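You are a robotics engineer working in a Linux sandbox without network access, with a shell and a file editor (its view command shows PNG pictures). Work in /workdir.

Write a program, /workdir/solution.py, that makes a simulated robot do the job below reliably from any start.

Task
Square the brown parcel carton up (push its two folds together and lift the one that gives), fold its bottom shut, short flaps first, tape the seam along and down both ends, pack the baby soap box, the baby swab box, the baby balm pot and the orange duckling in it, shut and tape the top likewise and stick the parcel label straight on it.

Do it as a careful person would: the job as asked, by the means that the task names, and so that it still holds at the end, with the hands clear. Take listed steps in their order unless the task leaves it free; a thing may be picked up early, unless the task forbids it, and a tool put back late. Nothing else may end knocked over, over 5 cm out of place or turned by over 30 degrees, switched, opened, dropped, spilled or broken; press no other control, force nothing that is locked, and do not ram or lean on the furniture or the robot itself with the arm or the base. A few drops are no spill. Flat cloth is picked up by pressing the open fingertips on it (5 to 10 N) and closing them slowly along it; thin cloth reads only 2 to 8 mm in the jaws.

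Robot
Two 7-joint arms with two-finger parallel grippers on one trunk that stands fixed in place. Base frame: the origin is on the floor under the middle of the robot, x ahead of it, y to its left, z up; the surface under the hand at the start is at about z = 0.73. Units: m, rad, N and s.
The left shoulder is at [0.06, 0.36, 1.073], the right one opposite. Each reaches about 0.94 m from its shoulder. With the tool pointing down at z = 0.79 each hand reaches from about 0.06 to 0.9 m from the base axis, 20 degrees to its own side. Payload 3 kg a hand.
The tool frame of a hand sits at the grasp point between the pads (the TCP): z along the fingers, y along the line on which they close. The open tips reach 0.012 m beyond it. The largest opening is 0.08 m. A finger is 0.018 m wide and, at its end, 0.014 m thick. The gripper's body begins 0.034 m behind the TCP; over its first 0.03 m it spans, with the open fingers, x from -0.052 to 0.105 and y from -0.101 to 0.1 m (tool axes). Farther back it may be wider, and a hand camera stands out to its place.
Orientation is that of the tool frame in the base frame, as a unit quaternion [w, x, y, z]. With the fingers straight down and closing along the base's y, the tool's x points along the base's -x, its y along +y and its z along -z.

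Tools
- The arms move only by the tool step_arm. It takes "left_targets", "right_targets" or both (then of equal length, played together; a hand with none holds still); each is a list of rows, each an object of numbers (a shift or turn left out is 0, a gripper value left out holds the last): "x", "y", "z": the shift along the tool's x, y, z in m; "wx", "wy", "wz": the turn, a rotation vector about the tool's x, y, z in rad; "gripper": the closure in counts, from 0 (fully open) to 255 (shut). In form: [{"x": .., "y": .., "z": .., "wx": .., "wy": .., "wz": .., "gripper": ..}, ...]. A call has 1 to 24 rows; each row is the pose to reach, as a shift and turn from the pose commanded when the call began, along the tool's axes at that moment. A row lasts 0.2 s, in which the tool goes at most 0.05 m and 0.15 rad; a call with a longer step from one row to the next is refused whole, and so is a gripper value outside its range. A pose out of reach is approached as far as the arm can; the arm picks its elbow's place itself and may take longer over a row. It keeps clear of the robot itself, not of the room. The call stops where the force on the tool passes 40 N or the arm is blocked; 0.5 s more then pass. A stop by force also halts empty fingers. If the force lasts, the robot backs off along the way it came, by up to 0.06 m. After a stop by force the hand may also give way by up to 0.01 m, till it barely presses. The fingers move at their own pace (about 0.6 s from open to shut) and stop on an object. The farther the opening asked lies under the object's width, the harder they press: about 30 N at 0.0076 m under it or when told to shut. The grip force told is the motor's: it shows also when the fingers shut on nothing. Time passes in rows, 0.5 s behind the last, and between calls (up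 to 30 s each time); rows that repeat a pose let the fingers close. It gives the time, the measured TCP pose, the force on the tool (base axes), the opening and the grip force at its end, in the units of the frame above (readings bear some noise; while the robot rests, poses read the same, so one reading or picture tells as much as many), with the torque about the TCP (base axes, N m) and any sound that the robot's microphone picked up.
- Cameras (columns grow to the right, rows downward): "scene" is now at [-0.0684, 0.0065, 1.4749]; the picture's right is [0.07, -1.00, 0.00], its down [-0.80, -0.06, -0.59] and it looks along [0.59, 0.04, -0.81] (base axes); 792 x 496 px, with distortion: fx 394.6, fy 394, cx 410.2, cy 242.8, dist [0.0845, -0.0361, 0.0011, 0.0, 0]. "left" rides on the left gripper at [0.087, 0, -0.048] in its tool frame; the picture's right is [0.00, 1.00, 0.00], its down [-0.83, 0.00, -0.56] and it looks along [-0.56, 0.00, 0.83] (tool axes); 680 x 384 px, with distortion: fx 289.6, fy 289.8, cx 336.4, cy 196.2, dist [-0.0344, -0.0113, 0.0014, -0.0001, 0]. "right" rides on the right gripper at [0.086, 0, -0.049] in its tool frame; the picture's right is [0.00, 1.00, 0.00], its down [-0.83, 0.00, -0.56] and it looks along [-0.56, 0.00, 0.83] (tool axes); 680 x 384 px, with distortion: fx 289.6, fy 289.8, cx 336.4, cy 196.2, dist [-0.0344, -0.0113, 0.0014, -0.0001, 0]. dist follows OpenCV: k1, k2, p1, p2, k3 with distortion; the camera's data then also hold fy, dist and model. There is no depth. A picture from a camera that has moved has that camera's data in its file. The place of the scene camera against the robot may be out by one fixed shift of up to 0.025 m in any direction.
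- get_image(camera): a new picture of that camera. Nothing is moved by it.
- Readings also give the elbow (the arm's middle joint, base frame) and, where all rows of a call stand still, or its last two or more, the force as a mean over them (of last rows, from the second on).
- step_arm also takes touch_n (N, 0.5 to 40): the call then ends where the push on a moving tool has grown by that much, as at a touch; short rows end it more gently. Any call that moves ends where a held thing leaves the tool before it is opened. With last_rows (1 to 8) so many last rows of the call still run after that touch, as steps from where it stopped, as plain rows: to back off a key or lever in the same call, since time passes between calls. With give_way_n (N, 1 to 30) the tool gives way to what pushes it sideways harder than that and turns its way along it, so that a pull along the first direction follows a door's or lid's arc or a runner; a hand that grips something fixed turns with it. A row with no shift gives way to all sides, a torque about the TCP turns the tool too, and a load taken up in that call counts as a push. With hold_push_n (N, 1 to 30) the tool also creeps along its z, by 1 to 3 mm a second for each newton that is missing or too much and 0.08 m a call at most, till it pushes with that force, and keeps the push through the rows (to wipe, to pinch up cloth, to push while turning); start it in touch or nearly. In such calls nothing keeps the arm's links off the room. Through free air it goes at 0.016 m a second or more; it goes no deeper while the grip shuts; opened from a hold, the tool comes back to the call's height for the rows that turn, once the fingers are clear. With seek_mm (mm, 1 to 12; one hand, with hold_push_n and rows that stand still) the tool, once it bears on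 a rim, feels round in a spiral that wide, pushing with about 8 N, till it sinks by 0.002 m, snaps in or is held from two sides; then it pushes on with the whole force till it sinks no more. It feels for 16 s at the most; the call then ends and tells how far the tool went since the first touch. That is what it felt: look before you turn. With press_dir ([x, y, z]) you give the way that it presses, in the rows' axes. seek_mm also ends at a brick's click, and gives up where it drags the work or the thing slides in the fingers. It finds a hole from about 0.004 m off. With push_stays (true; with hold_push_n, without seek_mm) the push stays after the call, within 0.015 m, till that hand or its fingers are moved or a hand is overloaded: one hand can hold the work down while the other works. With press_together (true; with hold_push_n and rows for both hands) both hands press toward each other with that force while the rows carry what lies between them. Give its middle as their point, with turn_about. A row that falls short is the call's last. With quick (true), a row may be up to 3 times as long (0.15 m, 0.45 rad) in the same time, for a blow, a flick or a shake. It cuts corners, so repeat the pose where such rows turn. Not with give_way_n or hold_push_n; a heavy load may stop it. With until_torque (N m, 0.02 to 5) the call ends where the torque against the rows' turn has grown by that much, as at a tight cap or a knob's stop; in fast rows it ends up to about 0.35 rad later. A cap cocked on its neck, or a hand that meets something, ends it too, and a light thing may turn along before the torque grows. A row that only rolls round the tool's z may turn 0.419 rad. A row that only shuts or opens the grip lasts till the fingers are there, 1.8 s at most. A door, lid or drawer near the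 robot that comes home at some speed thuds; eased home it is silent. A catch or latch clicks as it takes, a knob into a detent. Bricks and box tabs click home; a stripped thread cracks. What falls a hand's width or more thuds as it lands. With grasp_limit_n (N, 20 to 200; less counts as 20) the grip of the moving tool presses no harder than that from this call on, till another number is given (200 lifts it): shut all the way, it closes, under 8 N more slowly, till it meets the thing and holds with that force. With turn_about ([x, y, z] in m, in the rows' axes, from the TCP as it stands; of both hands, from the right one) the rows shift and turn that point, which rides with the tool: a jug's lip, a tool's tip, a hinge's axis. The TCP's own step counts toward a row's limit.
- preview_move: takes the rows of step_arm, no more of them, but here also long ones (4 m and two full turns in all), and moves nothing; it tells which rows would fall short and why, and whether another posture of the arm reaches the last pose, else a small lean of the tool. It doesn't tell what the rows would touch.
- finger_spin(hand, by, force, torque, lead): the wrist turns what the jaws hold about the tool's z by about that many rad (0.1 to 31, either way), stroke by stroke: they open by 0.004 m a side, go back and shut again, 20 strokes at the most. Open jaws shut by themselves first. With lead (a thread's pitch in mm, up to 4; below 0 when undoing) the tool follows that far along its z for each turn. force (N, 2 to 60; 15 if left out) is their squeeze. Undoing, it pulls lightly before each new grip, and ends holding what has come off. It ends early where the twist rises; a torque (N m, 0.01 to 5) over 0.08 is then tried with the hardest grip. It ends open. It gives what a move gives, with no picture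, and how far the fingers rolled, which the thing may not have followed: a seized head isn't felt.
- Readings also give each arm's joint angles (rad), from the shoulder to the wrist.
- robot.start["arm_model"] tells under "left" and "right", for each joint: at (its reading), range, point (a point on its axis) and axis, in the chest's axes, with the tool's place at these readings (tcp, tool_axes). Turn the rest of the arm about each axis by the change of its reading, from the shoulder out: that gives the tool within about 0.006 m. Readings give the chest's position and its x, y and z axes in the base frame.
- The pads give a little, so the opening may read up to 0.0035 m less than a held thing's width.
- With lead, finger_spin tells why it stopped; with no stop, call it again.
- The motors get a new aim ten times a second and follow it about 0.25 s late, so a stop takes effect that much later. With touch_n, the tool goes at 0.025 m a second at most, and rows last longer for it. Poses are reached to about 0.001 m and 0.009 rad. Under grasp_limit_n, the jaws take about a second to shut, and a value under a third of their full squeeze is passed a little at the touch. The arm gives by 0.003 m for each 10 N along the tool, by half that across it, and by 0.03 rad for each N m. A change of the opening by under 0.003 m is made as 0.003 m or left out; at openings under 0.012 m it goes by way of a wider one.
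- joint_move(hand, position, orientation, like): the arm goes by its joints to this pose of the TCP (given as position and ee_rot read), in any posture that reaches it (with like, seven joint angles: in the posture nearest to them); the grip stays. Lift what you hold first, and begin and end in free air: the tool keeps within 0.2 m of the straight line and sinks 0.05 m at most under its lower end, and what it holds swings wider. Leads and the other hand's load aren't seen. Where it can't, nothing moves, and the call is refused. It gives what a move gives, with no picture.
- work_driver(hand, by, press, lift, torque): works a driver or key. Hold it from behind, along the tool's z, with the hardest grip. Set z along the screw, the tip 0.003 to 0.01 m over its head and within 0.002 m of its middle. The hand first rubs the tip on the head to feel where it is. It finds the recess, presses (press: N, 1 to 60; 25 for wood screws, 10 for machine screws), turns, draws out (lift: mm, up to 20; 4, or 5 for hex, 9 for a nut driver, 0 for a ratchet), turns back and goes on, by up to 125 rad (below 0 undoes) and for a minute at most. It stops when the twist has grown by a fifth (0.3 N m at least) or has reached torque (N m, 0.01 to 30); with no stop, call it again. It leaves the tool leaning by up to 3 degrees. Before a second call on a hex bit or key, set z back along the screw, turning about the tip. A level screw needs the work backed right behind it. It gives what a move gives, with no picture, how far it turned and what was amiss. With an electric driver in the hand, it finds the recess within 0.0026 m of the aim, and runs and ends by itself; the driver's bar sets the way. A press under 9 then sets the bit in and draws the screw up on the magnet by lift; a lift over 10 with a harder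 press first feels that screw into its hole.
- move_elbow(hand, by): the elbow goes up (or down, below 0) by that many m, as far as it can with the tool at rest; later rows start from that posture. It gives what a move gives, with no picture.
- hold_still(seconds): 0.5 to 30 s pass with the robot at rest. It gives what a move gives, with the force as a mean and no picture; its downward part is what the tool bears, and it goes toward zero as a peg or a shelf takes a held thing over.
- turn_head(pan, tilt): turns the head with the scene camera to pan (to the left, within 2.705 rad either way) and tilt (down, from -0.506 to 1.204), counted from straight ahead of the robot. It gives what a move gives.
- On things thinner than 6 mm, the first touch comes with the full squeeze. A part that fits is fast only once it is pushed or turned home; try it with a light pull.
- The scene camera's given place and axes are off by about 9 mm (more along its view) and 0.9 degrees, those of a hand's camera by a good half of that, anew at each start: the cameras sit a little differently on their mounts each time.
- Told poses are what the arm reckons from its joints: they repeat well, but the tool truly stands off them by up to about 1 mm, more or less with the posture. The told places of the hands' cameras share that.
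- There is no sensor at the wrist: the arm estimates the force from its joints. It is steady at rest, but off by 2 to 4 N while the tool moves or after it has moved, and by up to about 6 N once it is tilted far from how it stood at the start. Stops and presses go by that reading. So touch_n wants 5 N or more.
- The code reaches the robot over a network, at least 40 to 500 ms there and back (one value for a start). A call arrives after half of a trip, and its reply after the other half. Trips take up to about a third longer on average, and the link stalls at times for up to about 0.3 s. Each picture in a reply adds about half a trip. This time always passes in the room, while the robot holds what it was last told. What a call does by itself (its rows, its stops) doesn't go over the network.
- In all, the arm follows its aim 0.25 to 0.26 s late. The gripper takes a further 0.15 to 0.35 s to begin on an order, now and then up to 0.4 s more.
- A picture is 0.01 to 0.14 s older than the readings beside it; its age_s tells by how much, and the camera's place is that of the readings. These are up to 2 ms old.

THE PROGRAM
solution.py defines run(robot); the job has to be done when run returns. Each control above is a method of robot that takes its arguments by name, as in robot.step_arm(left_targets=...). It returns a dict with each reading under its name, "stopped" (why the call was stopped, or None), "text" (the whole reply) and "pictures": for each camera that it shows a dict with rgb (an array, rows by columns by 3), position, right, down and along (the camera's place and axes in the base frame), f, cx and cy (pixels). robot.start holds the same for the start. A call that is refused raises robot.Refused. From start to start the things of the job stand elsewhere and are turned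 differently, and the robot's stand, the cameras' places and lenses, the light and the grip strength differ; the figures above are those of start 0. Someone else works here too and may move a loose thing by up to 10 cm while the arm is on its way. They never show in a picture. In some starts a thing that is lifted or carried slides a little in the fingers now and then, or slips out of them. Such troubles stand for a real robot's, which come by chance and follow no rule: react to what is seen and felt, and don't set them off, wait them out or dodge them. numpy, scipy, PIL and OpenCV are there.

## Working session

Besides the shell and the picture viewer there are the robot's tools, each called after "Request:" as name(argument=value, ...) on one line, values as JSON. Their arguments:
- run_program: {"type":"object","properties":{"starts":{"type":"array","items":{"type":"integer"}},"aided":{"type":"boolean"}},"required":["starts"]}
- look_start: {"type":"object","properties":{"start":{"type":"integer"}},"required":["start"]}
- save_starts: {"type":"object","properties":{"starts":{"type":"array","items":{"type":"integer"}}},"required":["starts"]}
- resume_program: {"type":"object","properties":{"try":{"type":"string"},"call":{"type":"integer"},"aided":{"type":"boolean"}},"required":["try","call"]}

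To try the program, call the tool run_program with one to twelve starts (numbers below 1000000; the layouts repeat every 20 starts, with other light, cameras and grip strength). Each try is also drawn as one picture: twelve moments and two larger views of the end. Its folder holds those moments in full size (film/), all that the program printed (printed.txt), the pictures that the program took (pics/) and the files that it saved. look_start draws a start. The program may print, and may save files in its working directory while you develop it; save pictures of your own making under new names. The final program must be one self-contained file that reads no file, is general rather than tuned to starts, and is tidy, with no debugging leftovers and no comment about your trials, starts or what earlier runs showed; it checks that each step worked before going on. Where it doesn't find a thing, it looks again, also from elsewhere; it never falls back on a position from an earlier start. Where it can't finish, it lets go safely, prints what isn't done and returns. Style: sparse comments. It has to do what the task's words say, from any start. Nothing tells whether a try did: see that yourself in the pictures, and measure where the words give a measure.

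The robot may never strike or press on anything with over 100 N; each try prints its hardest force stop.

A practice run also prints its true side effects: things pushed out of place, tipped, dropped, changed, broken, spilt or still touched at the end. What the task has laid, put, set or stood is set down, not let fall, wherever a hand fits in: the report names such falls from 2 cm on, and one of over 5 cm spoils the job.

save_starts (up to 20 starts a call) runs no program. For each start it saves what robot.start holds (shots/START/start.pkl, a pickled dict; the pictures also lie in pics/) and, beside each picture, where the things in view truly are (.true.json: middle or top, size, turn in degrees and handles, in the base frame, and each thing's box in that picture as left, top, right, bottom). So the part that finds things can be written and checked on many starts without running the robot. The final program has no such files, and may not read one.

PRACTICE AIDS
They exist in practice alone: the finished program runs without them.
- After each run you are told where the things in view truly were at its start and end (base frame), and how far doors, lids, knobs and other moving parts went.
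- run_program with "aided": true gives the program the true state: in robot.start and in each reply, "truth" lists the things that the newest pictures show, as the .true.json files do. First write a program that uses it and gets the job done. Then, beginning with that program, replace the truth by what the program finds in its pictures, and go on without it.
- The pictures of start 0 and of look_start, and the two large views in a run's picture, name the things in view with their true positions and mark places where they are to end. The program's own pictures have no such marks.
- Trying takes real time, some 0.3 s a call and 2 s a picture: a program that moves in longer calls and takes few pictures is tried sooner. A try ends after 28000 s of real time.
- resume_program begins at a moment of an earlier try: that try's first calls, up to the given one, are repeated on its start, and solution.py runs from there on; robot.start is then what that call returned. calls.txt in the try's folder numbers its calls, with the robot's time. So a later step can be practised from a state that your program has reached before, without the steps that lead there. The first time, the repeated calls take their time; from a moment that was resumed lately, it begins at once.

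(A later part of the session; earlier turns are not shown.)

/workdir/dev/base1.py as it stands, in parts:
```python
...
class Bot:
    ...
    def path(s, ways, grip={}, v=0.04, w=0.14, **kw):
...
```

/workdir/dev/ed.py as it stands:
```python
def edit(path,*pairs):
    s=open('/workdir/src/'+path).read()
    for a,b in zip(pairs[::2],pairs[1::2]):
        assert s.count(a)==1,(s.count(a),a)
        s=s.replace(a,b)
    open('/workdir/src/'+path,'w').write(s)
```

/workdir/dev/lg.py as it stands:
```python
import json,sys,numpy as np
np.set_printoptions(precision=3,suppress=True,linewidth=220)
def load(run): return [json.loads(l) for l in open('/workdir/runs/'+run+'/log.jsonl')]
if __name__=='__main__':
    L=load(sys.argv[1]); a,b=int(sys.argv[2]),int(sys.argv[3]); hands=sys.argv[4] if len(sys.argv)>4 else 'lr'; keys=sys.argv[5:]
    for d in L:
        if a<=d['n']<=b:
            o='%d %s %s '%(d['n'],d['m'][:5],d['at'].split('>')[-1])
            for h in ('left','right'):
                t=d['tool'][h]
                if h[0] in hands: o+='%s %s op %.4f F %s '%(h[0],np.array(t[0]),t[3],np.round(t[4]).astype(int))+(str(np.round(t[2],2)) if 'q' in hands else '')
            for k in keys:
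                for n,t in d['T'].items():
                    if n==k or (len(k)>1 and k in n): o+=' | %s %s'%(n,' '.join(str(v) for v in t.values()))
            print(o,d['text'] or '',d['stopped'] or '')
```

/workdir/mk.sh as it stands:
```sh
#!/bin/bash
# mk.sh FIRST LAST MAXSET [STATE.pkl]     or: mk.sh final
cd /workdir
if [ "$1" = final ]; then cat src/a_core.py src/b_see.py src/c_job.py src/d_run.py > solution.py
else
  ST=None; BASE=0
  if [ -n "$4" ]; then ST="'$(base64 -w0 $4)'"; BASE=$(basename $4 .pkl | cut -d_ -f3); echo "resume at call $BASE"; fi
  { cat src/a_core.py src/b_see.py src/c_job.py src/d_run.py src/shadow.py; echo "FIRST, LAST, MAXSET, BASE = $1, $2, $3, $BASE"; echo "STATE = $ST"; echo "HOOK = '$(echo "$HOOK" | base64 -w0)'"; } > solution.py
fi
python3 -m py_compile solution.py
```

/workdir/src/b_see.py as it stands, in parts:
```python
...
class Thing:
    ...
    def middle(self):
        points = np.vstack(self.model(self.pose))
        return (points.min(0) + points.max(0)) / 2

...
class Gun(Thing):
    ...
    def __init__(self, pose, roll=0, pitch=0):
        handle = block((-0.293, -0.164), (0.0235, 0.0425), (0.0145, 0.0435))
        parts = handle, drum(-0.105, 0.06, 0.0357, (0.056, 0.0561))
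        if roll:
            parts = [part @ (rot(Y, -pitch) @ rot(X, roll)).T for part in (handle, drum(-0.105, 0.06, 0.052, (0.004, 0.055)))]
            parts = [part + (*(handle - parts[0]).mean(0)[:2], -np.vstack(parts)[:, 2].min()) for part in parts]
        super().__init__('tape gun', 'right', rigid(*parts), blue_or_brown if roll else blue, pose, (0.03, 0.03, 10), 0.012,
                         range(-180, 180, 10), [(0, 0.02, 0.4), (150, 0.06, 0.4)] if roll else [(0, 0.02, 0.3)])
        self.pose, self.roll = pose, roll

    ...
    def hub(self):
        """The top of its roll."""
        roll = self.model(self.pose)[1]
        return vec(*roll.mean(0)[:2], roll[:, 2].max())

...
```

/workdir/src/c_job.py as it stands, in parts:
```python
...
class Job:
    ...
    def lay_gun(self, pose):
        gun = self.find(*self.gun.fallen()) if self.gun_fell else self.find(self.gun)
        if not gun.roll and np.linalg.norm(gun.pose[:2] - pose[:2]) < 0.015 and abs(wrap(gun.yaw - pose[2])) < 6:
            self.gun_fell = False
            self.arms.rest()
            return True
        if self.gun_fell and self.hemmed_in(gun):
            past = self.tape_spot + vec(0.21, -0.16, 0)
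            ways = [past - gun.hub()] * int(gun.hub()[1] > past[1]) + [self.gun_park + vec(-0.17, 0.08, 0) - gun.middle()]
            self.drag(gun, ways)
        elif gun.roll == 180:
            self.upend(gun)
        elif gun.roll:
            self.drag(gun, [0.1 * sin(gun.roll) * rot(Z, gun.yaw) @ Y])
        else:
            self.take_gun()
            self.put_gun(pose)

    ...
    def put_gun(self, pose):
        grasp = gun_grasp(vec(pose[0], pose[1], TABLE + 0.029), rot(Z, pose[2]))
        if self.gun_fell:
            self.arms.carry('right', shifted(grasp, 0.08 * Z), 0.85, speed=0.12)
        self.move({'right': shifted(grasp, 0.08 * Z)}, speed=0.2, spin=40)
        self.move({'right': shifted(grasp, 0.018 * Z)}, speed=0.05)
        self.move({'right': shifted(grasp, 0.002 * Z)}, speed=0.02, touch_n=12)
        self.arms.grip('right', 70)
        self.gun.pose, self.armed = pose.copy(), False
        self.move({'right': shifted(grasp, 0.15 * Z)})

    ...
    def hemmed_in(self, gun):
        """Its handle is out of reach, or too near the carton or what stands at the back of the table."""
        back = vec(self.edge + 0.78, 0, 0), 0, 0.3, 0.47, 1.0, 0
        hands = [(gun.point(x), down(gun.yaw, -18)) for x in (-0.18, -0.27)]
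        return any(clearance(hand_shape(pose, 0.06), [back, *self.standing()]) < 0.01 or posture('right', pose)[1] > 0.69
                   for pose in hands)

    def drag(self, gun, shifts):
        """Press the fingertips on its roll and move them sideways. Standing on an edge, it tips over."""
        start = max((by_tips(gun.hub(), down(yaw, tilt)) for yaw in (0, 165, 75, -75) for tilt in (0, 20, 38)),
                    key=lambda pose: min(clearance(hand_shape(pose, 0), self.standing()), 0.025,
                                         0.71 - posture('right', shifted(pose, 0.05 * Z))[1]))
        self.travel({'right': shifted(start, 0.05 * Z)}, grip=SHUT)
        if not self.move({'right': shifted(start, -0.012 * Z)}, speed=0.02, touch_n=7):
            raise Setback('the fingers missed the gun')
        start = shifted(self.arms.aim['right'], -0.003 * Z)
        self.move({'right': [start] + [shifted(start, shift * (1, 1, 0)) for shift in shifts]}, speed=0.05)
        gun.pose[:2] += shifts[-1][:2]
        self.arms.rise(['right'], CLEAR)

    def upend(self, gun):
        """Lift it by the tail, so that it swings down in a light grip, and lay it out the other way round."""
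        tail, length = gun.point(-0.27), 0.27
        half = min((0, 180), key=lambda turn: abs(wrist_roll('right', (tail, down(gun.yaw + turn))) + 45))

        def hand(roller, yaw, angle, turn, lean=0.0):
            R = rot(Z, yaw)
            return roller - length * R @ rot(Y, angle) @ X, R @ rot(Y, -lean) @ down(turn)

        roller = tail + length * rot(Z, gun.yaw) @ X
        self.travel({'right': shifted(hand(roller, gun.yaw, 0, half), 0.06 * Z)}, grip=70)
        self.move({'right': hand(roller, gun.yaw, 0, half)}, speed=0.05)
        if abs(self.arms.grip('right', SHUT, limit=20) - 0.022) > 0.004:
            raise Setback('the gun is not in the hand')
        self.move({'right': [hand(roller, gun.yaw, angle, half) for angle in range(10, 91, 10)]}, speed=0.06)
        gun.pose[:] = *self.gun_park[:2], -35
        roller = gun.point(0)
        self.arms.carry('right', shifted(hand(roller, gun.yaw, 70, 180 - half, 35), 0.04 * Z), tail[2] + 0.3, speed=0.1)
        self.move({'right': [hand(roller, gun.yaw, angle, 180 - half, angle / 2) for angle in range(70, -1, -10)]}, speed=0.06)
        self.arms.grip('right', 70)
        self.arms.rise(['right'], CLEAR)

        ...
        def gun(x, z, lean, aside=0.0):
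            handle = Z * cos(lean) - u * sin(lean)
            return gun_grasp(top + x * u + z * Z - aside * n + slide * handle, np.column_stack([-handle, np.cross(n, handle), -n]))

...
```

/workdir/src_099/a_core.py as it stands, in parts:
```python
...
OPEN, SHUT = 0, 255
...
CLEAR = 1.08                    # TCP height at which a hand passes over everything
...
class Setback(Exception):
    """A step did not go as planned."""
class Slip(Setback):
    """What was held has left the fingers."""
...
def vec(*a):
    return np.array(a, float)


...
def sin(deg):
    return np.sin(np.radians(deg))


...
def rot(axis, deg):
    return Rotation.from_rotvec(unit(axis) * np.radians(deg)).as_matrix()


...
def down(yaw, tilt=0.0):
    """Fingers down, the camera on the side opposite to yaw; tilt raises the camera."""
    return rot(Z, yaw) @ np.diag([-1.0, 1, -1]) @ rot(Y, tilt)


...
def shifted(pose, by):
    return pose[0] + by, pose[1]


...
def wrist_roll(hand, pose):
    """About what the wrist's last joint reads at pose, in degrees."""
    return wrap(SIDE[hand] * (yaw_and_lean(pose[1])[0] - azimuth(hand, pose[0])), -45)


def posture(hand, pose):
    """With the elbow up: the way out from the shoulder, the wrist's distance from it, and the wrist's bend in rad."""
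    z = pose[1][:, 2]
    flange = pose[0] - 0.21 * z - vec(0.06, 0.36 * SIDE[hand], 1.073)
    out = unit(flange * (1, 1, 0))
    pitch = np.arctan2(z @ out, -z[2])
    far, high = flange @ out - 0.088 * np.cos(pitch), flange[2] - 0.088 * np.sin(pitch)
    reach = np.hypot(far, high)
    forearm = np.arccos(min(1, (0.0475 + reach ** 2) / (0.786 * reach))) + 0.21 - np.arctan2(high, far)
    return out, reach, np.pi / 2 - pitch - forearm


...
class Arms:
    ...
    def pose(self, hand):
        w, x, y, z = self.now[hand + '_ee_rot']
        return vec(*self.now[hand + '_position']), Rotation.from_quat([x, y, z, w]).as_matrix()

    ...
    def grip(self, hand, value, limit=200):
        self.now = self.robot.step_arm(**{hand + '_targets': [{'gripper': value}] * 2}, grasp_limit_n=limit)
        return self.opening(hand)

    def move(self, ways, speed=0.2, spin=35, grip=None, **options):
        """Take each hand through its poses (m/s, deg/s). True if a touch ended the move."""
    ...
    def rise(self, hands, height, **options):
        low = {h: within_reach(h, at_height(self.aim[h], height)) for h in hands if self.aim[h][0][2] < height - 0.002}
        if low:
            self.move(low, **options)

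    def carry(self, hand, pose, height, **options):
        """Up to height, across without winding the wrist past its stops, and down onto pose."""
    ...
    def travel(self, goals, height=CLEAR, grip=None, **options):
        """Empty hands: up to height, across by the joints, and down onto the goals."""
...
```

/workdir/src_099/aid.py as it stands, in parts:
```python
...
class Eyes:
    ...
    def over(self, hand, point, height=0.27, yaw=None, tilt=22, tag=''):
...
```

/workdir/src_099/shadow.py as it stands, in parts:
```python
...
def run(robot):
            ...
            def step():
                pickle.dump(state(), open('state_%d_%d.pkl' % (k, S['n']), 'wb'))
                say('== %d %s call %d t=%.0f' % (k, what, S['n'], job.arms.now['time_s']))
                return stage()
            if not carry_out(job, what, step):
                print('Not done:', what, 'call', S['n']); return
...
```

View /tmp/m.png

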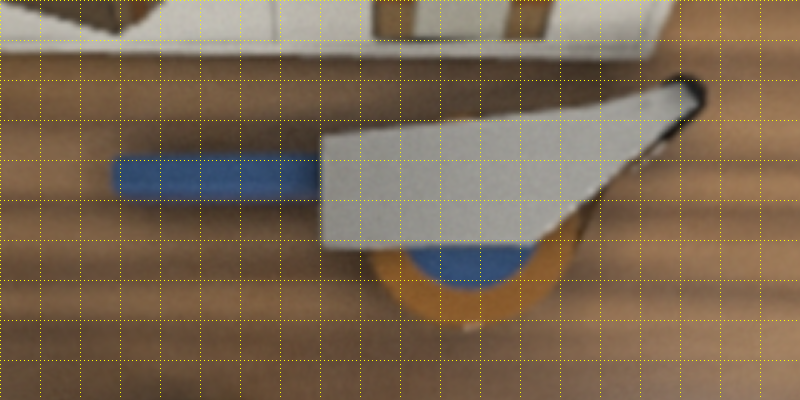

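```bash
cd /workdir; cat dev/ed.py; python3 - <<'E'
import sys; sys.path.insert(0,'dev')
from ed import edit
edit('c_job.py',
'''        if self.gun_fell and self.hemmed_in(gun):
            past = self.tape_spot + vec(0.21, -0.16, 0)
            ways = [past - gun.hub()] * int(gun.hub()[1] > past[1]) + [self.gun_park + vec(-0.17, 0.08, 0) - gun.middle()]
            self.drag(gun, ways)
        elif gun.roll == 180:
            self.upend(gun)
        elif gun.roll:
            self.drag(gun, [0.1 * sin(gun.roll) * rot(Z, gun.yaw) @ Y])
        else:
''',
'''        if abs(gun.roll) == 90:
            self.tip_over(gun)
        elif self.gun_fell and self.hemmed_in(gun):
            self.drag(gun)
        elif gun.roll:
            self.upend(gun)
        else:
''',
'''shifted(grasp, 0.08 * Z), 0.85, speed=0.12)''','''shifted(grasp, 0.08 * Z), CLEAR, speed=0.15)''',
'''    def drag(self, gun, shifts):
        """Press the fingertips on its roll and move them sideways. Standing on an edge, it tips over."""
''',
'''    def tip_over(self, gun):
        """It stands on an edge: carry it aside by its roll and push it over onto its plate."""
        half = easier_half('right', gun.hub(), gun.yaw)

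        def hand(up=0.0, aside=0.0):
            R = rot(Z, gun.yaw) @ rot(Y, -gun.pitch)
            return gun.hub() + R @ vec(0, aside * sin(gun.roll), 0.038) + (up - 0.052) * Z, R @ down(half)

        self.travel({'right': hand(0.06)}, grip=OPEN)
        if self.move({'right': hand()}, speed=0.025, touch_n=10) or abs(self.arms.grip('right', SHUT) - 0.053) > 0.007:
            raise Setback('the gun is not in the hand')
        gun.pose[2] = -25
        gun.pose[:2] += (self.gun_park + vec(-0.08, 0.11 - 0.07 * sin(gun.roll), 0) - gun.hub())[:2]
        self.arms.carry('right', hand(0.03), 1.1, speed=0.15)
        self.move({'right': hand()}, speed=0.025, touch_n=12)
        self.arms.grip('right', OPEN)
        self.move({'right': [hand(0.008), hand(0.012, 0.04), hand(0.0, 0.08), hand(0.0, 0.13)]}, speed=0.04)
        self.arms.rise(['right'], CLEAR)

    def drag(self, gun):
        """Press the fingertips on it and slide it past the carton into the open."""
        past = self.tape_spot + vec(0.21, -0.16, 0)
        shifts = [past - gun.hub()] * int(gun.hub()[1] > past[1]) + [self.gun_park + vec(-0.17, 0.08, 0) - gun.middle()]
''',
'''        half = min((0, 180), key=lambda turn: abs(wrist_roll('right', (tail, down(gun.yaw + turn))) + 45))
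''','''        half = easier_half('right', tail, gun.yaw)
''')
edit('a_core.py','''def posture(hand, pose):''','''def easier_half(hand, point, yaw):
    """The turn, none or half, that keeps the wrist farther from its stops."""
    return min((0, 180), key=lambda turn: abs(wrist_roll(hand, (point, down(yaw + turn))) + 45))


def posture(hand, pose):''')
edit('b_see.py','''self.pose, self.roll = pose, roll''','''self.pose, self.roll, self.pitch = pose, roll, pitch''')
edit('shadow.py','''                return stage()
''','''                S['k'] = S.get('k', 0) + 1
                if S['k'] > getattr(job, 'steps', 999): raise KeyboardInterrupt
                return stage()
''')
E
HOOK='job.gun_fell=True; job.gun.pose[:]=(0.885,-0.344,0); job.steps=4' ./mk.sh 4 4 2 runs/099_start126/state_4_224.pkl
```

```text
def edit(path,*pairs):
    s=open('/workdir/src/'+path).read()
    for a,b in zip(pairs[::2],pairs[1::2]):
        assert s.count(a)==1,(s.count(a),a)
        s=s.replace(a,b)
    open('/workdir/src/'+path,'w').write(s)
resume at call 224
```

Request:
resume_program(try="099_start126", call=224, aided=true)

```text
start 126: the program ran to its end; ended at 706 s after 112 calls; force stops 0; side effects: none; picture: runs/101_start126/film.png
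truly, at the start (base frame, m): brown parcel carton middle [0.532, -0.016, 0.732], turned -10.0 degrees; baby soap box middle [0.502, 0.373, 0.754], turned -58.0 degrees; brown parcel carton inside top [0.523, -0.065, 0.808], turned -10.0 degrees; baby swab box middle [0.499, 0.234, 0.759], turned -48.0 degrees; baby balm pot middle [0.433, 0.318, 0.758], turned -142.0 degrees; orange duckling middle [0.569, 0.289, 0.761], turned 148.0 degrees; parcel label middle [0.717, 0.199, 0.805], turned -74.0 degrees; brown parcel carton back bottom flap middle [0.662, -0.136, 0.741], turned to 0.0 degrees (shut 90.0, open 0.0); brown parcel carton back wall middle [0.679, -0.043, 0.741], turned to 178.0 degrees (shut 90.0, open 0.0); brown parcel carton front bottom flap middle [0.515, -0.108, 0.732], turned to 0.0 degrees (shut 90.0, open 0.0); brown parcel carton left bottom flap middle [0.486, -0.099, 0.738], turned to 0.0 degrees (shut 90.0, open 0.0); blue tape gun middle [0.57, -0.415, 0.759], turned -22.0 degrees; brown parcel carton back top flap middle [0.696, 0.049, 0.741], turned to 0.0 degrees (shut 90.0, open 0.0); brown parcel carton left wall middle [0.502, -0.011, 0.738], turned to 2.0 degrees (shut 90.0, open 0.0); gift board middle [0.503, 0.303, 0.734], turned -142.0 degrees; parcel leaflet middle [0.984, -0.1, 0.863], turned -87.0 degrees
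truly, at the end (base frame, m): brown parcel carton middle [0.434, -0.101, 0.861], turned -150.0 degrees; baby soap box middle [0.502, 0.373, 0.754], turned -58.0 degrees; baby swab box middle [0.499, 0.234, 0.759], turned -48.0 degrees; baby balm pot middle [0.433, 0.318, 0.758], turned -142.0 degrees; orange duckling middle [0.569, 0.289, 0.761], turned 148.0 degrees; parcel label middle [0.717, 0.199, 0.805], turned -74.0 degrees; blue tape gun middle [0.492, -0.565, 0.779], turned -40.0 degrees; brown parcel carton back bottom flap middle [0.496, -0.21, 0.943], turned to 47.1 degrees (shut 90.0, open 0.0); brown parcel carton back wall middle [0.51, -0.235, 0.861], turned to 90.2 degrees (shut 90.0, open 0.0); brown parcel carton right bottom flap middle [0.412, -0.202, 0.915], turned to 86.9 degrees (shut 90.0, open 0.0); gift board middle [0.503, 0.303, 0.734], turned -142.0 degrees; brown parcel carton right wall middle [0.379, -0.221, 0.861], turned to 89.8 degrees (shut 90.0, open 0.0)
truly, parts that move: brown parcel carton back bottom flap turns from 90 (shut) to 0 (open) degrees: 0 at the start, 0 to 47.1 on the way, 47.1 at the end; brown parcel carton back wall turns from 90 (shut) to 0 (open) degrees: 178 at the start, 90.2 to 178 on the way, 90.2 at the end; brown parcel carton front bottom flap turns from 90 (shut) to 0 (open) degrees: 0 at the start, 0 to 51.2 on the way, 51.2 at the end; brown parcel carton left bottom flap turns from 90 (shut) to 0 (open) degrees: 0 at the start, 0 to 87.2 on the way, 87.2 at the end; brown parcel carton back top flap turns from 90 (shut) to 0 (open) degrees: 0 at the start, 0 to 1 on the way, 1 at the end; brown parcel carton left wall turns from 90 (shut) to 0 (open) degrees: 2 at the start, 2 to 89.8 on the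 way, 89.8 at the end; brown parcel carton right bottom flap turns from 90 (shut) to 0 (open) degrees: 86.9 at the start, 86.9 to 86.9 on the way, 86.9 at the end; brown parcel carton right wall turns from 90 (shut) to 0 (open) degrees: 89.8 at the start, 89.8 to 89.8 on the way, 89.8 at the end
```

```bash
cd /workdir; cat runs/101_start126/full.txt; python3 dev/lg.py 101_start126 253 300 r tape | grep -v look | grep -v snap | cut -c1-220
```

```text
== 4 tape the bottom call 224 t=431
  229 find carton 0.472 -0.167 29 89 84 83 48 56 err -0 0 -1 -1 -3 -5 1 5 share 0.73
  253 find gun 0.625 -0.336 -147 err 8 -15 0 share 0.73
== 4 tape the bottom call 264 t=537
  268 find carton 0.472 -0.168 29 89 85 81 48 57 err 0 -0 -1 -1 -2 -6 1 6 share 0.76
  278 find gun 0.568 -0.676 -43 err 10 16 0 share 0.68
== 4 tape the bottom call 288 t=594
  292 find carton 0.472 -0.168 29 90 85 84 48 54 err 0 -0 -1 -0 -2 -3 1 3 share 0.76
  302 find gun 0.577 -0.678 -41 err 10 17 0 share 0.64
== 4 tape the bottom call 312 t=650
  316 find carton 0.472 -0.168 29 88 84 84 48 58 err 0 -0 -1 -1 -3 -3 1 7 share 0.74
  326 find gun 0.581 -0.676 -39 err 9 16 -0 share 0.64
== 4 tape the bottom call 336 t=706
254 joint tip_over:1014 r [ 0.734 -0.301  1.08 ] op 0.0799 F [-1  0 -1]  | blue tape gun [0.762, -0.286, 0.779] -147.0 90  
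255 step_ tip_over:1014 r [ 0.741 -0.299  0.879] op 0.0799 F [-2 -1  0]  | blue tape gun [0.762, -0.286, 0.779] -147.0 90  
256 step_ tip_over:1015 r [ 0.742 -0.3    0.818] op 0.0799 F [-1 -1  0]  | blue tape gun [0.762, -0.286, 0.779] -147.0 90  
257 step_ tip_over:1015 r [ 0.741 -0.3    0.818] op 0.0540 F [-1 -1  0]  | blue tape gun [0.764, -0.288, 0.779] -147.0 90  
258 step_ tip_over:1019 r [ 0.725 -0.302  1.1  ] op 0.0540 F [-1 -1 -6]  | blue tape gun [0.748, -0.29, 1.061] -147.0 90  
259 step_ tip_over:1019 r [ 0.564 -0.475  0.932] op 0.0540 F [-3  0 -6]  | blue tape gun [0.542, -0.462, 0.893] -25.0 90  
260 step_ tip_over:1019 r [ 0.564 -0.474  0.847] op 0.0540 F [-2 -1 -5]  | blue tape gun [0.542, -0.462, 0.809] -25.0 90  
261 step_ tip_over:1020 r [ 0.564 -0.474  0.818] op 0.0540 F [-2 -1 -3]  | blue tape gun [0.542, -0.462, 0.779] -25.0 90  
262 step_ tip_over:1021 r [ 0.564 -0.474  0.818] op 0.0799 F [-2  0  0]  | blue tape gun [0.542, -0.462, 0.779] -25.0 90  
263 step_ tip_over:1022 r [ 0.509 -0.592  0.817] op 0.0799 F [-2  1 -3]  | blue tape gun [0.489, -0.56, 0.779] -43.0 90  
264 step_ tip_over:1023 r [ 0.508 -0.592  1.08 ] op 0.0799 F [-1 -2 -2]  | blue tape gun [0.489, -0.56, 0.779] -43.0 90  
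279 joint tip_over:1014 r [ 0.505 -0.572  1.08 ] op 0.0799 F [-2 -1 -1]  | blue tape gun [0.489, -0.56, 0.779] -43.0 90  
280 step_ tip_over:1014 r [ 0.505 -0.572  0.877] op 0.0799 F [-2  0 -1]  | blue tape gun [0.489, -0.56, 0.779] -43.0 90  
281 step_ tip_over:1015 r [ 0.506 -0.571  0.818] op 0.0799 F [-2 -1  0]  | blue tape gun [0.489, -0.56, 0.779] -43.0 90  
282 step_ tip_over:1015 r [ 0.506 -0.572  0.818] op 0.0540 F [-1 -1  3]  | blue tape gun [0.492, -0.557, 0.779] -43.0 90  
283 step_ tip_over:1019 r [ 0.506 -0.572  1.1  ] op 0.0540 F [-2 -1 -7]  | blue tape gun [0.492, -0.557, 1.062] -43.0 90  
284 step_ tip_over:1019 r [ 0.564 -0.475  0.847] op 0.0540 F [-3 -2 -6]  | blue tape gun [0.546, -0.464, 0.808] -25.0 90  
285 step_ tip_over:1020 r [ 0.564 -0.474  0.818] op 0.0540 F [-2  0 -4]  | blue tape gun [0.546, -0.464, 0.779] -25.0 90  
286 step_ tip_over:1021 r [ 0.564 -0.474  0.817] op 0.0799 F [-2  0 -1]  | blue tape gun [0.546, -0.464, 0.779] -25.0 90  
287 step_ tip_over:1022 r [ 0.509 -0.592  0.817] op 0.0799 F [-1  1 -2]  | blue tape gun [0.493, -0.565, 0.779] -41.0 90  
288 step_ tip_over:1023 r [ 0.508 -0.592  1.08 ] op 0.0799 F [-1 -1 -3]  | blue tape gun [0.493, -0.565, 0.779] -41.0 90  
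```

```bash
cd /workdir; python3 - <<'E'
import sys; sys.path.insert(0,'dev')
from ed import edit
edit('c_job.py',
'''        """It stands on an edge: carry it aside by its roll and push it over onto its plate."""
        half = easier_half('right', gun.hub(), gun.yaw)

        def hand(up=0.0, aside=0.0):
            R = rot(Z, gun.yaw) @ rot(Y, -gun.pitch)
            return gun.hub() + R @ vec(0, aside * sin(gun.roll), 0.038) + (up - 0.052) * Z, R @ down(half)
''','''        """It stands on an edge: carry it aside by its roll and tip it over onto its plate."""
        half, side = easier_half('right', gun.hub(), gun.yaw), sin(gun.roll)

        def hand(up=0.0, angle=0.0):
            R, lean = rot(Z, gun.yaw) @ rot(X, -side * angle), rot(Y, -gun.pitch)
            foot = gun.hub() + rot(Z, gun.yaw) @ vec(0, 0.028 * side, -0.104)
            return foot + R @ (vec(0, -0.028 * side, 0.052) + (0.038 + up) * lean @ Z), R @ lean @ down(half)
''',
'''        self.travel({'right': hand(0.06)}, grip=OPEN)
''','''        self.travel({'right': shifted(hand(), 0.06 * Z)}, grip=OPEN)
''',
'''0.11 - 0.07 * sin(gun.roll), 0)''','''0.11 - 0.07 * side, 0)''',
'''        self.arms.carry('right', hand(0.03), 1.1, speed=0.15)
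        self.move({'right': hand()}, speed=0.025, touch_n=12)
        self.arms.grip('right', OPEN)
        self.move({'right': [hand(0.008), hand(0.012, 0.04), hand(0.0, 0.08), hand(0.0, 0.13)]}, speed=0.04)
''','''        self.arms.carry('right', shifted(hand(), 0.02 * Z), 1.1, speed=0.15)
        self.move({'right': [shifted(hand(0, angle), 0.002 * Z) for angle in range(0, 46, 9)]}, speed=0.04, spin=20)
        self.arms.grip('right', OPEN)
        self.move({'right': hand(0.09, 45)}, speed=0.03)
''')
E
HOOK='job.gun_fell=True; job.gun.pose[:]=(0.885,-0.344,0); job.steps=6' ./mk.sh 4 4 2 runs/099_start126/state_4_224.pkl
```

```text
resume at call 224
```

Request:
resume_program(try="099_start126", call=224, aided=true)

```text
start 126: the program ran to its end; ended at 749 s after 140 calls; force stops 0; side effects: none; picture: runs/102_start126/film.png
truly, at the start (base frame, m): brown parcel carton middle [0.532, -0.016, 0.732], turned -10.0 degrees; baby soap box middle [0.502, 0.373, 0.754], turned -58.0 degrees; brown parcel carton inside top [0.523, -0.065, 0.808], turned -10.0 degrees; baby swab box middle [0.499, 0.234, 0.759], turned -48.0 degrees; baby balm pot middle [0.433, 0.318, 0.758], turned -142.0 degrees; orange duckling middle [0.569, 0.289, 0.761], turned 148.0 degrees; parcel label middle [0.717, 0.199, 0.805], turned -74.0 degrees; brown parcel carton back bottom flap middle [0.662, -0.136, 0.741], turned to 0.0 degrees (shut 90.0, open 0.0); brown parcel carton back wall middle [0.679, -0.043, 0.741], turned to 178.0 degrees (shut 90.0, open 0.0); brown parcel carton front bottom flap middle [0.515, -0.108, 0.732], turned to 0.0 degrees (shut 90.0, open 0.0); brown parcel carton left bottom flap middle [0.486, -0.099, 0.738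], turned to 0.0 degrees (shut 90.0, open 0.0); blue tape gun middle [0.57, -0.415, 0.759], turned -22.0 degrees; brown parcel carton back top flap middle [0.696, 0.049, 0.741], turned to 0.0 degrees (shut 90.0, open 0.0); brown parcel carton left wall middle [0.502, -0.011, 0.738], turned to 2.0 degrees (shut 90.0, open 0.0); gift board middle [0.503, 0.303, 0.734], turned -142.0 degrees; parcel leaflet middle [0.984, -0.1, 0.863], turned -87.0 degrees
truly, at the end (base frame, m): brown parcel carton middle [0.434, -0.1, 0.861], turned -150.0 degrees; baby soap box middle [0.502, 0.373, 0.754], turned -58.0 degrees; brown parcel carton inside top [0.472, -0.167, 0.911], turned -150.0 degrees; baby swab box middle [0.499, 0.234, 0.759], turned -48.0 degrees; baby balm pot middle [0.433, 0.318, 0.758], turned -142.0 degrees; orange duckling middle [0.569, 0.289, 0.761], turned 148.0 degrees; parcel label middle [0.717, 0.199, 0.805], turned -74.0 degrees; brown parcel carton left bottom flap middle [0.531, -0.133, 0.913], turned to 89.9 degrees (shut 90.0, open 0.0); brown parcel carton back bottom flap middle [0.491, -0.201, 0.917], turned to 90.2 degrees (shut 90.0, open 0.0); brown parcel carton left wall middle [0.565, -0.115, 0.861], turned to 89.7 degrees (shut 90.0, open 0.0); brown parcel carton front bottom flap middle [0.453, -0.134, 0.917], turned to 90.3 degrees (shut 90.0, open 0.0); brown parcel carton back wall middle [0.509, -0.234, 0.861], turned to 90.3 degrees (shut 90.0, open 0.0); brown parcel carton right bottom flap middle [0.412, -0.202, 0.913], turned to 89.9 degrees (shut 90.0, open 0.0); brown parcel carton left top flap middle [0.565, -0.114, 0.772], turned to -1.3 degrees (shut 90.0, open 0.0); brown parcel carton right wall middle [0.379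, -0.22, 0.861], turned to 89.7 degrees (shut 90.0, open 0.0); brown parcel carton front top flap middle [0.434, -0.101, 0.768], turned to 0.7 degrees (shut 90.0, open 0.0)
truly, parts that move: brown parcel carton back bottom flap turns from 90 (shut) to 0 (open) degrees: 0 at the start, 0 to 90.3 on the way, 90.2 at the end; brown parcel carton back wall turns from 90 (shut) to 0 (open) degrees: 178 at the start, 90.2 to 178 on the way, 90.3 at the end; brown parcel carton front bottom flap turns from 90 (shut) to 0 (open) degrees: 0 at the start, 0 to 90.3 on the way, 90.3 at the end; brown parcel carton left bottom flap turns from 90 (shut) to 0 (open) degrees: 0 at the start, 0 to 90 on the way, 89.9 at the end; brown parcel carton back top flap turns from 90 (shut) to 0 (open) degrees: 0 at the start, 0 to 1.4 on the way, 1.2 at the end; brown parcel carton left wall turns from 90 (shut) to 0 (open) degrees: 2 at the start, 2 to 89.8 on the way, 89.7 at the end; brown parcel carton right bottom flap turns from 90 (shut) to 0 (open) degrees: 86.9 at the start, 86.9 to 90 on the way, 89.9 at the end; brown parcel carton right wall turns from 90 (shut) to 0 (open) degrees: 89.8 at the start, 89.7 to 89.8 on the way, 89.7 at the end
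done 4 call 364 t=748
```

```bash
cd /workdir; cat runs/102_start126/full.txt; python3 dev/lg.py 102_start126 253 300 r tape | grep -v look | grep -v snap | cut -c1-220;  HOOK='job.gun_fell=True; job.gun.pose[:]=(0.77,-0.41,0); job.steps=4' ./mk.sh 4 4 2 runs/099_start131/state_4_245.pkl
```

```text
== 4 tape the bottom call 224 t=431
  229 find carton 0.472 -0.167 29 89 85 83 48 56 err -0 0 -1 -1 -2 -5 1 5 share 0.80
  253 find gun 0.625 -0.335 -147 err 8 -15 0 share 0.73
== 4 tape the bottom call 264 t=539
  268 find carton 0.472 -0.168 29 90 85 82 48 54 err 0 -0 -1 -0 -2 -5 1 3 share 0.77
  277 find gun 0.570 -0.666 -39 err -1 0 -0 share 0.98
  281 confirm gun 0.570 -0.666 -39 err -1 0 -0
== 4 tape the bottom call 291 t=590
  297 find carton 0.472 -0.168 29 89 85 84 48 53 err -0 -0 -1 -1 -2 -3 1 2 share 0.79
  306 find gun 0.656 -0.661 -0 err 1 -1 -0 share 0.99
== 4 tape the bottom call 308 t=620
  312 find carton 0.472 -0.168 29 89 86 83 49 59 err 0 -0 -1 -1 -1 -4 1 8 share 0.76
  315 find gun 0.655 -0.661 -0 err 0 -1 -0 share 0.99
  319 confirm gun 0.655 -0.661 -0 err 0 -1 -0
  325 confirm carton 0.472 -0.168 29 89 86 83 49 59 err 0 -0 -1 -1 -1 -4 1 8
== 4 tape the bottom call 353 t=727
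  360 find carton 0.472 -0.168 29 90 90 89 89 83 err -0 -1 -1 -0 0 -1 -1 -8 share 0.77
254 joint tip_over:1015 r [ 0.734 -0.301  1.08 ] op 0.0799 F [ 0 -1 -1]  | blue tape gun [0.762, -0.286, 0.779] -147.0 90  
255 step_ tip_over:1015 r [ 0.741 -0.3    0.878] op 0.0799 F [-2  0  0]  | blue tape gun [0.762, -0.286, 0.779] -147.0 90  
256 step_ tip_over:1016 r [ 0.741 -0.3    0.818] op 0.0799 F [-2 -1  1]  | blue tape gun [0.762, -0.286, 0.779] -147.0 90  
257 step_ tip_over:1016 r [ 0.741 -0.299  0.818] op 0.0540 F [-2 -1  0]  | blue tape gun [0.764, -0.288, 0.779] -147.0 90  
258 step_ tip_over:1020 r [ 0.726 -0.301  1.1  ] op 0.0540 F [-2 -1 -6]  | blue tape gun [0.748, -0.29, 1.062] -147.0 90  
259 step_ tip_over:1020 r [ 0.564 -0.475  0.924] op 0.0540 F [-1 -1 -5]  | blue tape gun [0.542, -0.462, 0.886] -25.0 90  
260 step_ tip_over:1020 r [ 0.564 -0.474  0.838] op 0.0540 F [-2  0 -5]  | blue tape gun [0.542, -0.462, 0.799] -25.0 90  
261 step_ tip_over:1021 r [ 0.534 -0.539  0.813] op 0.0540 F [-2  0 -6]  | blue tape gun [0.524, -0.502, 0.787] -40.0 45  
262 step_ tip_over:1022 r [ 0.534 -0.538  0.813] op 0.0799 F [-2 -2 -4]  | blue tape gun [0.518, -0.506, 0.779] -40.0 41  
263 step_ tip_over:1023 r [ 0.48  -0.578  0.872] op 0.0799 F [ 0 -1 -3]  | blue tape gun [0.493, -0.539, 0.759] -39.0 0  
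264 step_ tip_over:1024 r [ 0.479 -0.578  1.08 ] op 0.0799 F [-1 -1 -5]  | blue tape gun [0.493, -0.539, 0.759] -39.0 0  
278 step_ take_gun:976 r [ 0.499 -0.519  1.08 ] op 0.0799 F [-1  0 -2]  | blue tape gun [0.493, -0.539, 0.759] -39.0 0  
279 joint take_gun:976 r [ 0.451 -0.526  1.08 ] op 0.0799 F [-2 -1 -2]  | blue tape gun [0.493, -0.539, 0.759] -39.0 0  
280 step_ take_gun:976 r [ 0.451 -0.525  0.819] op 0.0580 F [-1 -1 -1]  | blue tape gun [0.493, -0.539, 0.759] -39.0 0  
282 step_ take_gun:978 r [ 0.451 -0.526  0.759] op 0.0580 F [-2  0 -1]  | blue tape gun [0.493, -0.539, 0.759] -39.0 0  
283 step_ take_gun:979 r [ 0.451 -0.526  0.759] op 0.0220 F [-3  0  1]  | blue tape gun [0.493, -0.539, 0.759] -39.0 0  
284 step_ take_gun:982 r [ 0.45  -0.526  0.858] op 0.0220 F [-2 -1 -7]  | blue tape gun [0.492, -0.538, 0.858] -39.0 0  
285 step_ put_gun:987 r [ 0.45  -0.526  1.081] op 0.0220 F [-2  0 -7]  | blue tape gun [0.492, -0.538, 1.08] -39.0 0  
286 step_ put_gun:987 r [ 0.475 -0.627  0.839] op 0.0220 F [-2 -2 -6]  | blue tape gun [0.515, -0.61, 0.839] 0.0 0  
287 step_ put_gun:988 r [ 0.475 -0.627  0.839] op 0.0220 F [-2 -2 -6]  | blue tape gun [0.515, -0.61, 0.839] 0.0 0  
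288 step_ put_gun:989 r [ 0.475 -0.626  0.777] op 0.0220 F [-2 -1 -5]  | blue tape gun [0.515, -0.609, 0.777] 0.0 0  
289 step_ put_gun:990 r [ 0.475 -0.627  0.761] op 0.0220 F [-2  0 -6]  | blue tape gun [0.515, -0.61, 0.761] 0.0 0  
290 step_ put_gun:991 r [ 0.475 -0.627  0.761] op 0.0580 F [-1 -2 -1]  | blue tape gun [0.514, -0.61, 0.759] 0.0 0  
291 step_ put_gun:993 r [ 0.475 -0.626  0.909] op 0.0580 F [-1 -2 -3]  | blue tape gun [0.514, -0.61, 0.759] 0.0 0  
resume at call 245
```

Request:
resume_program(try="099_start131", call=245, aided=true)

```text
start 131: the program ran to its end; ended at 765 s after 96 calls; force stops 0; side effects: none; picture: runs/103_start131/film.png
truly, at the start (base frame, m): baby soap box middle [0.389, 0.242, 0.754], turned -36.0 degrees; brown parcel carton inside top [0.442, -0.311, 0.808], turned 48.0 degrees; baby swab box middle [0.439, 0.113, 0.759], turned -26.0 degrees; baby balm pot middle [0.346, 0.166, 0.758], turned -120.0 degrees; orange duckling middle [0.482, 0.189, 0.761], turned 170.0 degrees; parcel label middle [0.624, 0.174, 0.805], turned -110.0 degrees; label feeder middle [0.649, 0.165, 0.767], turned -110.0 degrees; brown parcel carton back bottom flap middle [0.576, -0.229, 0.741], turned to 0.0 degrees (shut 90.0, open 0.0); brown parcel carton front bottom flap middle [0.475, -0.34, 0.732], turned to 0.0 degrees (shut 90.0, open 0.0); brown parcel carton left bottom flap middle [0.452, -0.36, 0.738], turned to 0.0 degrees (shut 90.0, open 0.0); blue tape gun middle [0.461, -0.536, 0.759], turned -3.0 degrees; parcel leaflet middle [0.825, -0.217, 0.863], turned -107.0 degrees; gift board middle [0.416, 0.178, 0.734], turned -120.0 degrees; brown parcel carton back wall middle [0.506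, -0.166, 0.741], turned to 178.0 degrees (shut 90.0, open 0.0); brown parcel carton left wall middle [0.385, -0.3, 0.738], turned to 2.0 degrees (shut 90.0, open 0.0); brown parcel carton right wall middle [0.526, -0.144, 0.734], turned to 2.0 degrees (shut 90.0, open 0.0)
truly, at the end (base frame, m): brown parcel carton middle [0.435, -0.1, 0.861], turned -150.0 degrees; baby soap box middle [0.389, 0.242, 0.754], turned -36.0 degrees; brown parcel carton inside top [0.473, -0.166, 0.911], turned -150.0 degrees; baby swab box middle [0.439, 0.113, 0.759], turned -26.0 degrees; baby balm pot middle [0.346, 0.166, 0.758], turned -120.0 degrees; orange duckling middle [0.482, 0.189, 0.761], turned 170.0 degrees; parcel label middle [0.624, 0.174, 0.805], turned -110.0 degrees; blue tape gun middle [0.509, -0.61, 0.759], turned 0.0 degrees; brown parcel carton back wall middle [0.511, -0.233, 0.861], turned to 90.4 degrees (shut 90.0, open 0.0); brown parcel carton right wall middle [0.38, -0.22, 0.861], turned to 89.6 degrees (shut 90.0, open 0.0); brown parcel carton back top flap middle [0.511, -0.233, 0.768], turned to 1.1 degrees (shut 90.0, open 0.0); brown parcel carton back bottom flap middle [0.492, -0.2, 0.917], turned to 90.2 degrees (shut 90.0, open 0.0); brown parcel carton right bottom flap middle [0.413, -0.201, 0.913], turned to 89.9 degrees (shut 90.0, open 0.0); brown parcel carton right top flap middle [0.381, -0.22, 0.772], turned to 0.8 degrees (shut 90.0, open 0.0)
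truly, parts that move: brown parcel carton back bottom flap turns from 90 (shut) to 0 (open) degrees: 0 at the start, -14.8 to 90.3 on the way, 90.2 at the end; brown parcel carton front bottom flap turns from 90 (shut) to 0 (open) degrees: 0 at the start, -0.7 to 90.3 on the way, 90.3 at the end; brown parcel carton left bottom flap turns from 90 (shut) to 0 (open) degrees: 0 at the start, 0 to 113.6 on the way, 89.9 at the end; brown parcel carton back wall turns from 90 (shut) to 0 (open) degrees: 178 at the start, 45 to 178 on the way, 90.4 at the end; brown parcel carton left wall turns from 90 (shut) to 0 (open) degrees: 2 at the start, 2 to 135 on the way, 89.6 at the end; brown parcel carton right wall turns from 90 (shut) to 0 (open) degrees: 2 at the start, 2 to 135 on the way, 89.6 at the end; brown parcel carton back top flap turns from 90 (shut) to 0 (open) degrees: 0 at the start, -0.6 to 2.5 on the way, 1.1 at the end; brown parcel carton right top flap turns from 90 (shut) to 0 (open) degrees: -0 at the start, -0.1 to 1 on the way, 0.8 at the end
  ! 310 seal:1375>lay_gun:971>put_gun:987 ['heard: thud']
While trying to tape the bottom: stopped in row 6 (right hand): the held thing left the tool; the commanded pose is now the measured one
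    at 310 step:1752 seal:1375 lay_gun:971 put_gun:987 carry:200 rise:196 move:183
```

```bash
cd /workdir; cat runs/103_start131/full.txt; python3 dev/lg.py 103_start131 245 400 r tape | grep -v look | grep -v snap | cut -c1-220
```

```text
== 4 tape the bottom call 245 t=544
  250 find carton 0.473 -0.168 30 89 83 85 88 81 err -0 -1 0 -0 -7 -5 -3 -9 share 0.76
  262 find gun 0.679 -0.432 -92 err 31 -1 -1 share 0.57
== 4 tape the bottom call 268 t=600
  273 find carton 0.473 -0.167 29 91 85 83 86 82 err 0 -1 -1 1 -5 -7 -5 -9 share 0.79
  279 find gun 0.477 -0.746 -92 err 32 1 -1 share 0.55
== 4 tape the bottom call 292 t=662
  297 find carton 0.473 -0.168 29 91 84 83 85 82 err 0 -1 -1 1 -6 -7 -5 -8 share 0.76
  303 find gun 0.661 -0.672 -35 err 1 -1 0 share 0.99
  306 confirm gun 0.661 -0.672 -35 err 1 -1 0
  ! 310 seal:1375>lay_gun:971>put_gun:987 ['heard: thud']
    at 310 step:1752 seal:1375 lay_gun:971 put_gun:987 carry:200 rise:196 move:183
== 4 tape the bottom call 313 t=707
  318 find carton 0.473 -0.167 29 90 84 81 86 81 err 0 -1 -1 1 -5 -9 -4 -9 share 0.77
  327 find gun 0.692 -0.691 -21 err 0 0 0 share 0.98
  331 confirm gun 0.692 -0.691 -21 err 0 0 0
== 4 tape the bottom call 341 t=764
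263 joint drag:1033 r [ 0.688 -0.328  1.08 ] op 0.0800 F [0 1 1]  | blue tape gun [0.7, -0.291, 0.757] -91.0 176  
264 step_ drag:1033 r [ 0.688 -0.328  0.843] op 0.0000 F [-1  0  1]  | blue tape gun [0.7, -0.291, 0.757] -91.0 176  
265 step_ drag:1034 r [ 0.689 -0.328  0.8  ] op 0.0000 F [-1 -2  1]  | blue tape gun [0.702, -0.289, 0.759] -91.0 179  stopped in row 14 (right hand): the force on the tool changed by as much as was asked; the commanded 
266 step_ drag:1037 r [ 0.568 -0.512  0.8  ] op 0.0000 F [2 3 8]  | blue tape gun [0.581, -0.473, 0.759] -91.0 180  
267 step_ drag:1037 r [ 0.482 -0.647  0.8  ] op 0.0000 F [ 3  4 10]  | blue tape gun [0.496, -0.608, 0.759] -91.0 180  
268 step_ drag:1039 r [ 0.481 -0.648  1.079] op 0.0000 F [ 0 -1  0]  | blue tape gun [0.497, -0.606, 0.757] -91.0 176  
280 joint upend:1051 r [ 0.517 -0.476  1.08 ] op 0.0796 F [0 0 1]  | blue tape gun [0.497, -0.606, 0.757] -91.0 176  
281 step_ upend:1051 r [ 0.516 -0.477  0.819] op 0.0575 F [ 0 -1  1]  | blue tape gun [0.497, -0.606, 0.757] -91.0 176  
282 step_ upend:1052 r [ 0.517 -0.477  0.759] op 0.0575 F [ 0 -1  0]  | blue tape gun [0.497, -0.606, 0.757] -91.0 176  
283 step_ upend:1053 r [ 0.517 -0.477  0.759] op 0.0221 F [ 0 -1  0]  | blue tape gun [0.496, -0.606, 0.757] -92.0 176  
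284 step_ upend:1055 r [ 0.513 -0.611  0.992] op 0.0221 F [-1  2 -3]  | blue tape gun [0.494, -0.669, 0.871] -91.0 122  
285 step_ upend:1055 r [ 0.509 -0.747  1.029] op 0.0221 F [ 0 -1 -2]  | blue tape gun [0.492, -0.777, 0.895] -91.0 109  
286 step_ upend:1058 r [ 0.509 -0.747  1.059] op 0.0221 F [ 0 -2 -5]  | blue tape gun [0.492, -0.777, 0.925] -91.0 109  
287 step_ upend:1058 r [ 0.594 -0.58   1.059] op 0.0221 F [-1 -2 -3]  | blue tape gun [0.639, -0.59, 0.927] -34.0 79  
288 step_ upend:1058 r [ 0.593 -0.58   1.053] op 0.0221 F [-1  0 -3]  | blue tape gun [0.638, -0.591, 0.921] -36.0 78  
289 step_ upend:1059 r [ 0.461 -0.487  0.853] op 0.0221 F [-2 -2  1]  | blue tape gun [0.583, -0.552, 0.811] -35.0 22  
290 step_ upend:1059 r [ 0.448 -0.478  0.759] op 0.0221 F [ 1 -2  1]  | blue tape gun [0.576, -0.547, 0.764] -35.0 2  
291 step_ upend:1060 r [ 0.448 -0.478  0.759] op 0.0580 F [-2 -1  2]  | blue tape gun [0.573, -0.549, 0.759] -35.0 0  
292 step_ upend:1061 r [ 0.448 -0.478  1.08 ] op 0.0580 F [0 0 1]  | blue tape gun [0.573, -0.549, 0.759] -35.0 0  
304 joint take_gun:976 r [ 0.531 -0.541  1.08 ] op 0.0800 F [-1  0  1]  | blue tape gun [0.573, -0.549, 0.759] -35.0 0  
305 step_ take_gun:976 r [ 0.53  -0.541  0.819] op 0.0580 F [-1  0  1]  | blue tape gun [0.573, -0.549, 0.759] -35.0 0  
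307 step_ take_gun:978 r [ 0.531 -0.541  0.76 ] op 0.0580 F [-2  0  0]  | blue tape gun [0.573, -0.549, 0.759] -35.0 0  
308 step_ take_gun:979 r [ 0.531 -0.541  0.759] op 0.0221 F [-1  0  0]  | blue tape gun [0.573, -0.549, 0.759] -35.0 0  
309 step_ take_gun:982 r [ 0.53  -0.541  0.859] op 0.0221 F [-2  0 -5]  | blue tape gun [0.572, -0.549, 0.859] -35.0 0  
310 step_ put_gun:987 r [ 0.531 -0.541  1.007] op 0.0000 F [-1  0  0]  | blue tape gun [0.578, -0.594, 0.759] -21.0 0 ['heard: thud'] stopped in row 6 (right hand): the held thing left the tool; the commanded pose is now
311 hold_ let_go:897 r [ 0.531 -0.541  1.006] op 0.0000 F [-1  0  0]  | blue tape gun [0.578, -0.594, 0.759] -21.0 0  
312 step_ let_go:914 r [ 0.531 -0.541  1.08 ] op 0.0000 F [-1  0  0]  | blue tape gun [0.578, -0.594, 0.759] -21.0 0  
313 joint let_go:915 r [ 0.42  -0.619  1.12 ] op 0.0000 F [ 0 -1  0]  | blue tape gun [0.578, -0.594, 0.759] -21.0 0  
328 step_ take_gun:976 r [ 0.578 -0.591  1.081] op 0.0800 F [-1 -2  0]  | blue tape gun [0.578, -0.594, 0.759] -21.0 0  
329 joint take_gun:976 r [ 0.534 -0.597  1.08 ] op 0.0800 F [2 1 0]  | blue tape gun [0.578, -0.594, 0.759] -21.0 0  
330 step_ take_gun:976 r [ 0.534 -0.596  0.82 ] op 0.0580 F [-1  0  1]  | blue tape gun [0.578, -0.594, 0.759] -21.0 0  
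332 step_ take_gun:978 r [ 0.534 -0.597  0.759] op 0.0580 F [0 0 1]  | blue tape gun [0.578, -0.594, 0.759] -21.0 0  
333 step_ take_gun:979 r [ 0.534 -0.597  0.759] op 0.0221 F [-1  0  2]  | blue tape gun [0.577, -0.594, 0.759] -20.0 0  
334 step_ take_gun:982 r [ 0.533 -0.597  0.859] op 0.0221 F [-1  0 -3]  | blue tape gun [0.577, -0.595, 0.859] -21.0 0  
335 step_ put_gun:987 r [ 0.534 -0.596  1.081] op 0.0221 F [-1  1 -4]  | blue tape gun [0.577, -0.594, 1.081] -21.0 0  
336 step_ put_gun:987 r [ 0.469 -0.627  0.839] op 0.0221 F [-1 -2 -3]  | blue tape gun [0.509, -0.61, 0.839] 0.0 0  
337 step_ put_gun:988 r [ 0.469 -0.627  0.839] op 0.0221 F [-1 -1 -4]  | blue tape gun [0.509, -0.61, 0.839] 0.0 0  
338 step_ put_gun:989 r [ 0.469 -0.626  0.777] op 0.0221 F [ 0  0 -2]  | blue tape gun [0.509, -0.609, 0.777] 0.0 0  
339 step_ put_gun:990 r [ 0.468 -0.627  0.761] op 0.0221 F [ 0  0 -3]  | blue tape gun [0.508, -0.609, 0.761] 0.0 0  
340 step_ put_gun:991 r [ 0.469 -0.627  0.761] op 0.0580 F [-1  1  1]  | blue tape gun [0.509, -0.61, 0.759] 0.0 0  
341 step_ put_gun:993 r [ 0.468 -0.627  0.909] op 0.0580 F [ 1 -1  1]  | blue tape gun [0.509, -0.61, 0.759] 0.0 0  
```

```bash
cd /workdir; python3 - <<'E'
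import sys; sys.path.insert(0,'dev')
from ed import edit
edit('c_job.py',
'''            self.arms.carry('right', shifted(grasp, 0.08 * Z), CLEAR, speed=0.15)
''','''            beside = self.arms.aim['right'][0][1] < self.tape_spot[1] - 0.3
            self.arms.carry('right', shifted(grasp, 0.08 * Z), 0.85 if beside else CLEAR, speed=0.15)
''',
'''70, 180 - half, 35)''','''70, 180 - half, 42)''','''180 - half, angle / 2)''','''180 - half, 0.6 * angle)''')
E
cat > dev/drop.py <<'E'
def _install(job):
    import traceback
    rng=np.random.default_rng(int(abs(job.arms.pose('left')[0][1]+job.arms.pose('right')[0][0])*1e5)+getattr(job,'seed',0))
    robot=job.arms.robot; step=robot.step_arm; st=dict(done=False,back=rng.random()<0.3,z=rng.random())
    def drop(**k):
        fs=traceback.extract_stack(); names=[f.name for f in fs]
        if not st['done'] and job.armed and 'tape' in names and 'right_targets' in k and 'roll' in names:
            line=[f for f in fs if f.name=='tape'][-1].line
            if ('0.22)' in line if st['back'] else '0.25)' in line):
                p,R=job.arms.aim['right']; rows=k['right_targets']
                high=[i for i,r in enumerate(rows) if (p+R@vec(r['x'],r['y'],r['z']))[2]>0.98]
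                if high and (st['back'] or len(rows)<24 or rng.random()<0.6):
                    i=high[int(st['z']*len(high))]; st['done']=True
                    rs=rows[:i+1][-24:]; step(right_targets=rs); job.arms.now=r=step(right_targets=[dict(gripper=60)]*2)
                    job.arms.aim['right']=job.arms.pose('right'); job.arms.now=step(right_targets=[dict(gripper=255)]*2)
                    print('DROP', 'back' if st['back'] else 'out', job.arms.aim['right'][0].round(2))
                    raise Slip('dropped')
        return step(**k)
    robot.step_arm=drop
_install(job)
E
HOOK="$(cat dev/drop.py)" ./mk.sh 0 4 5
```

```text
(no output)
```

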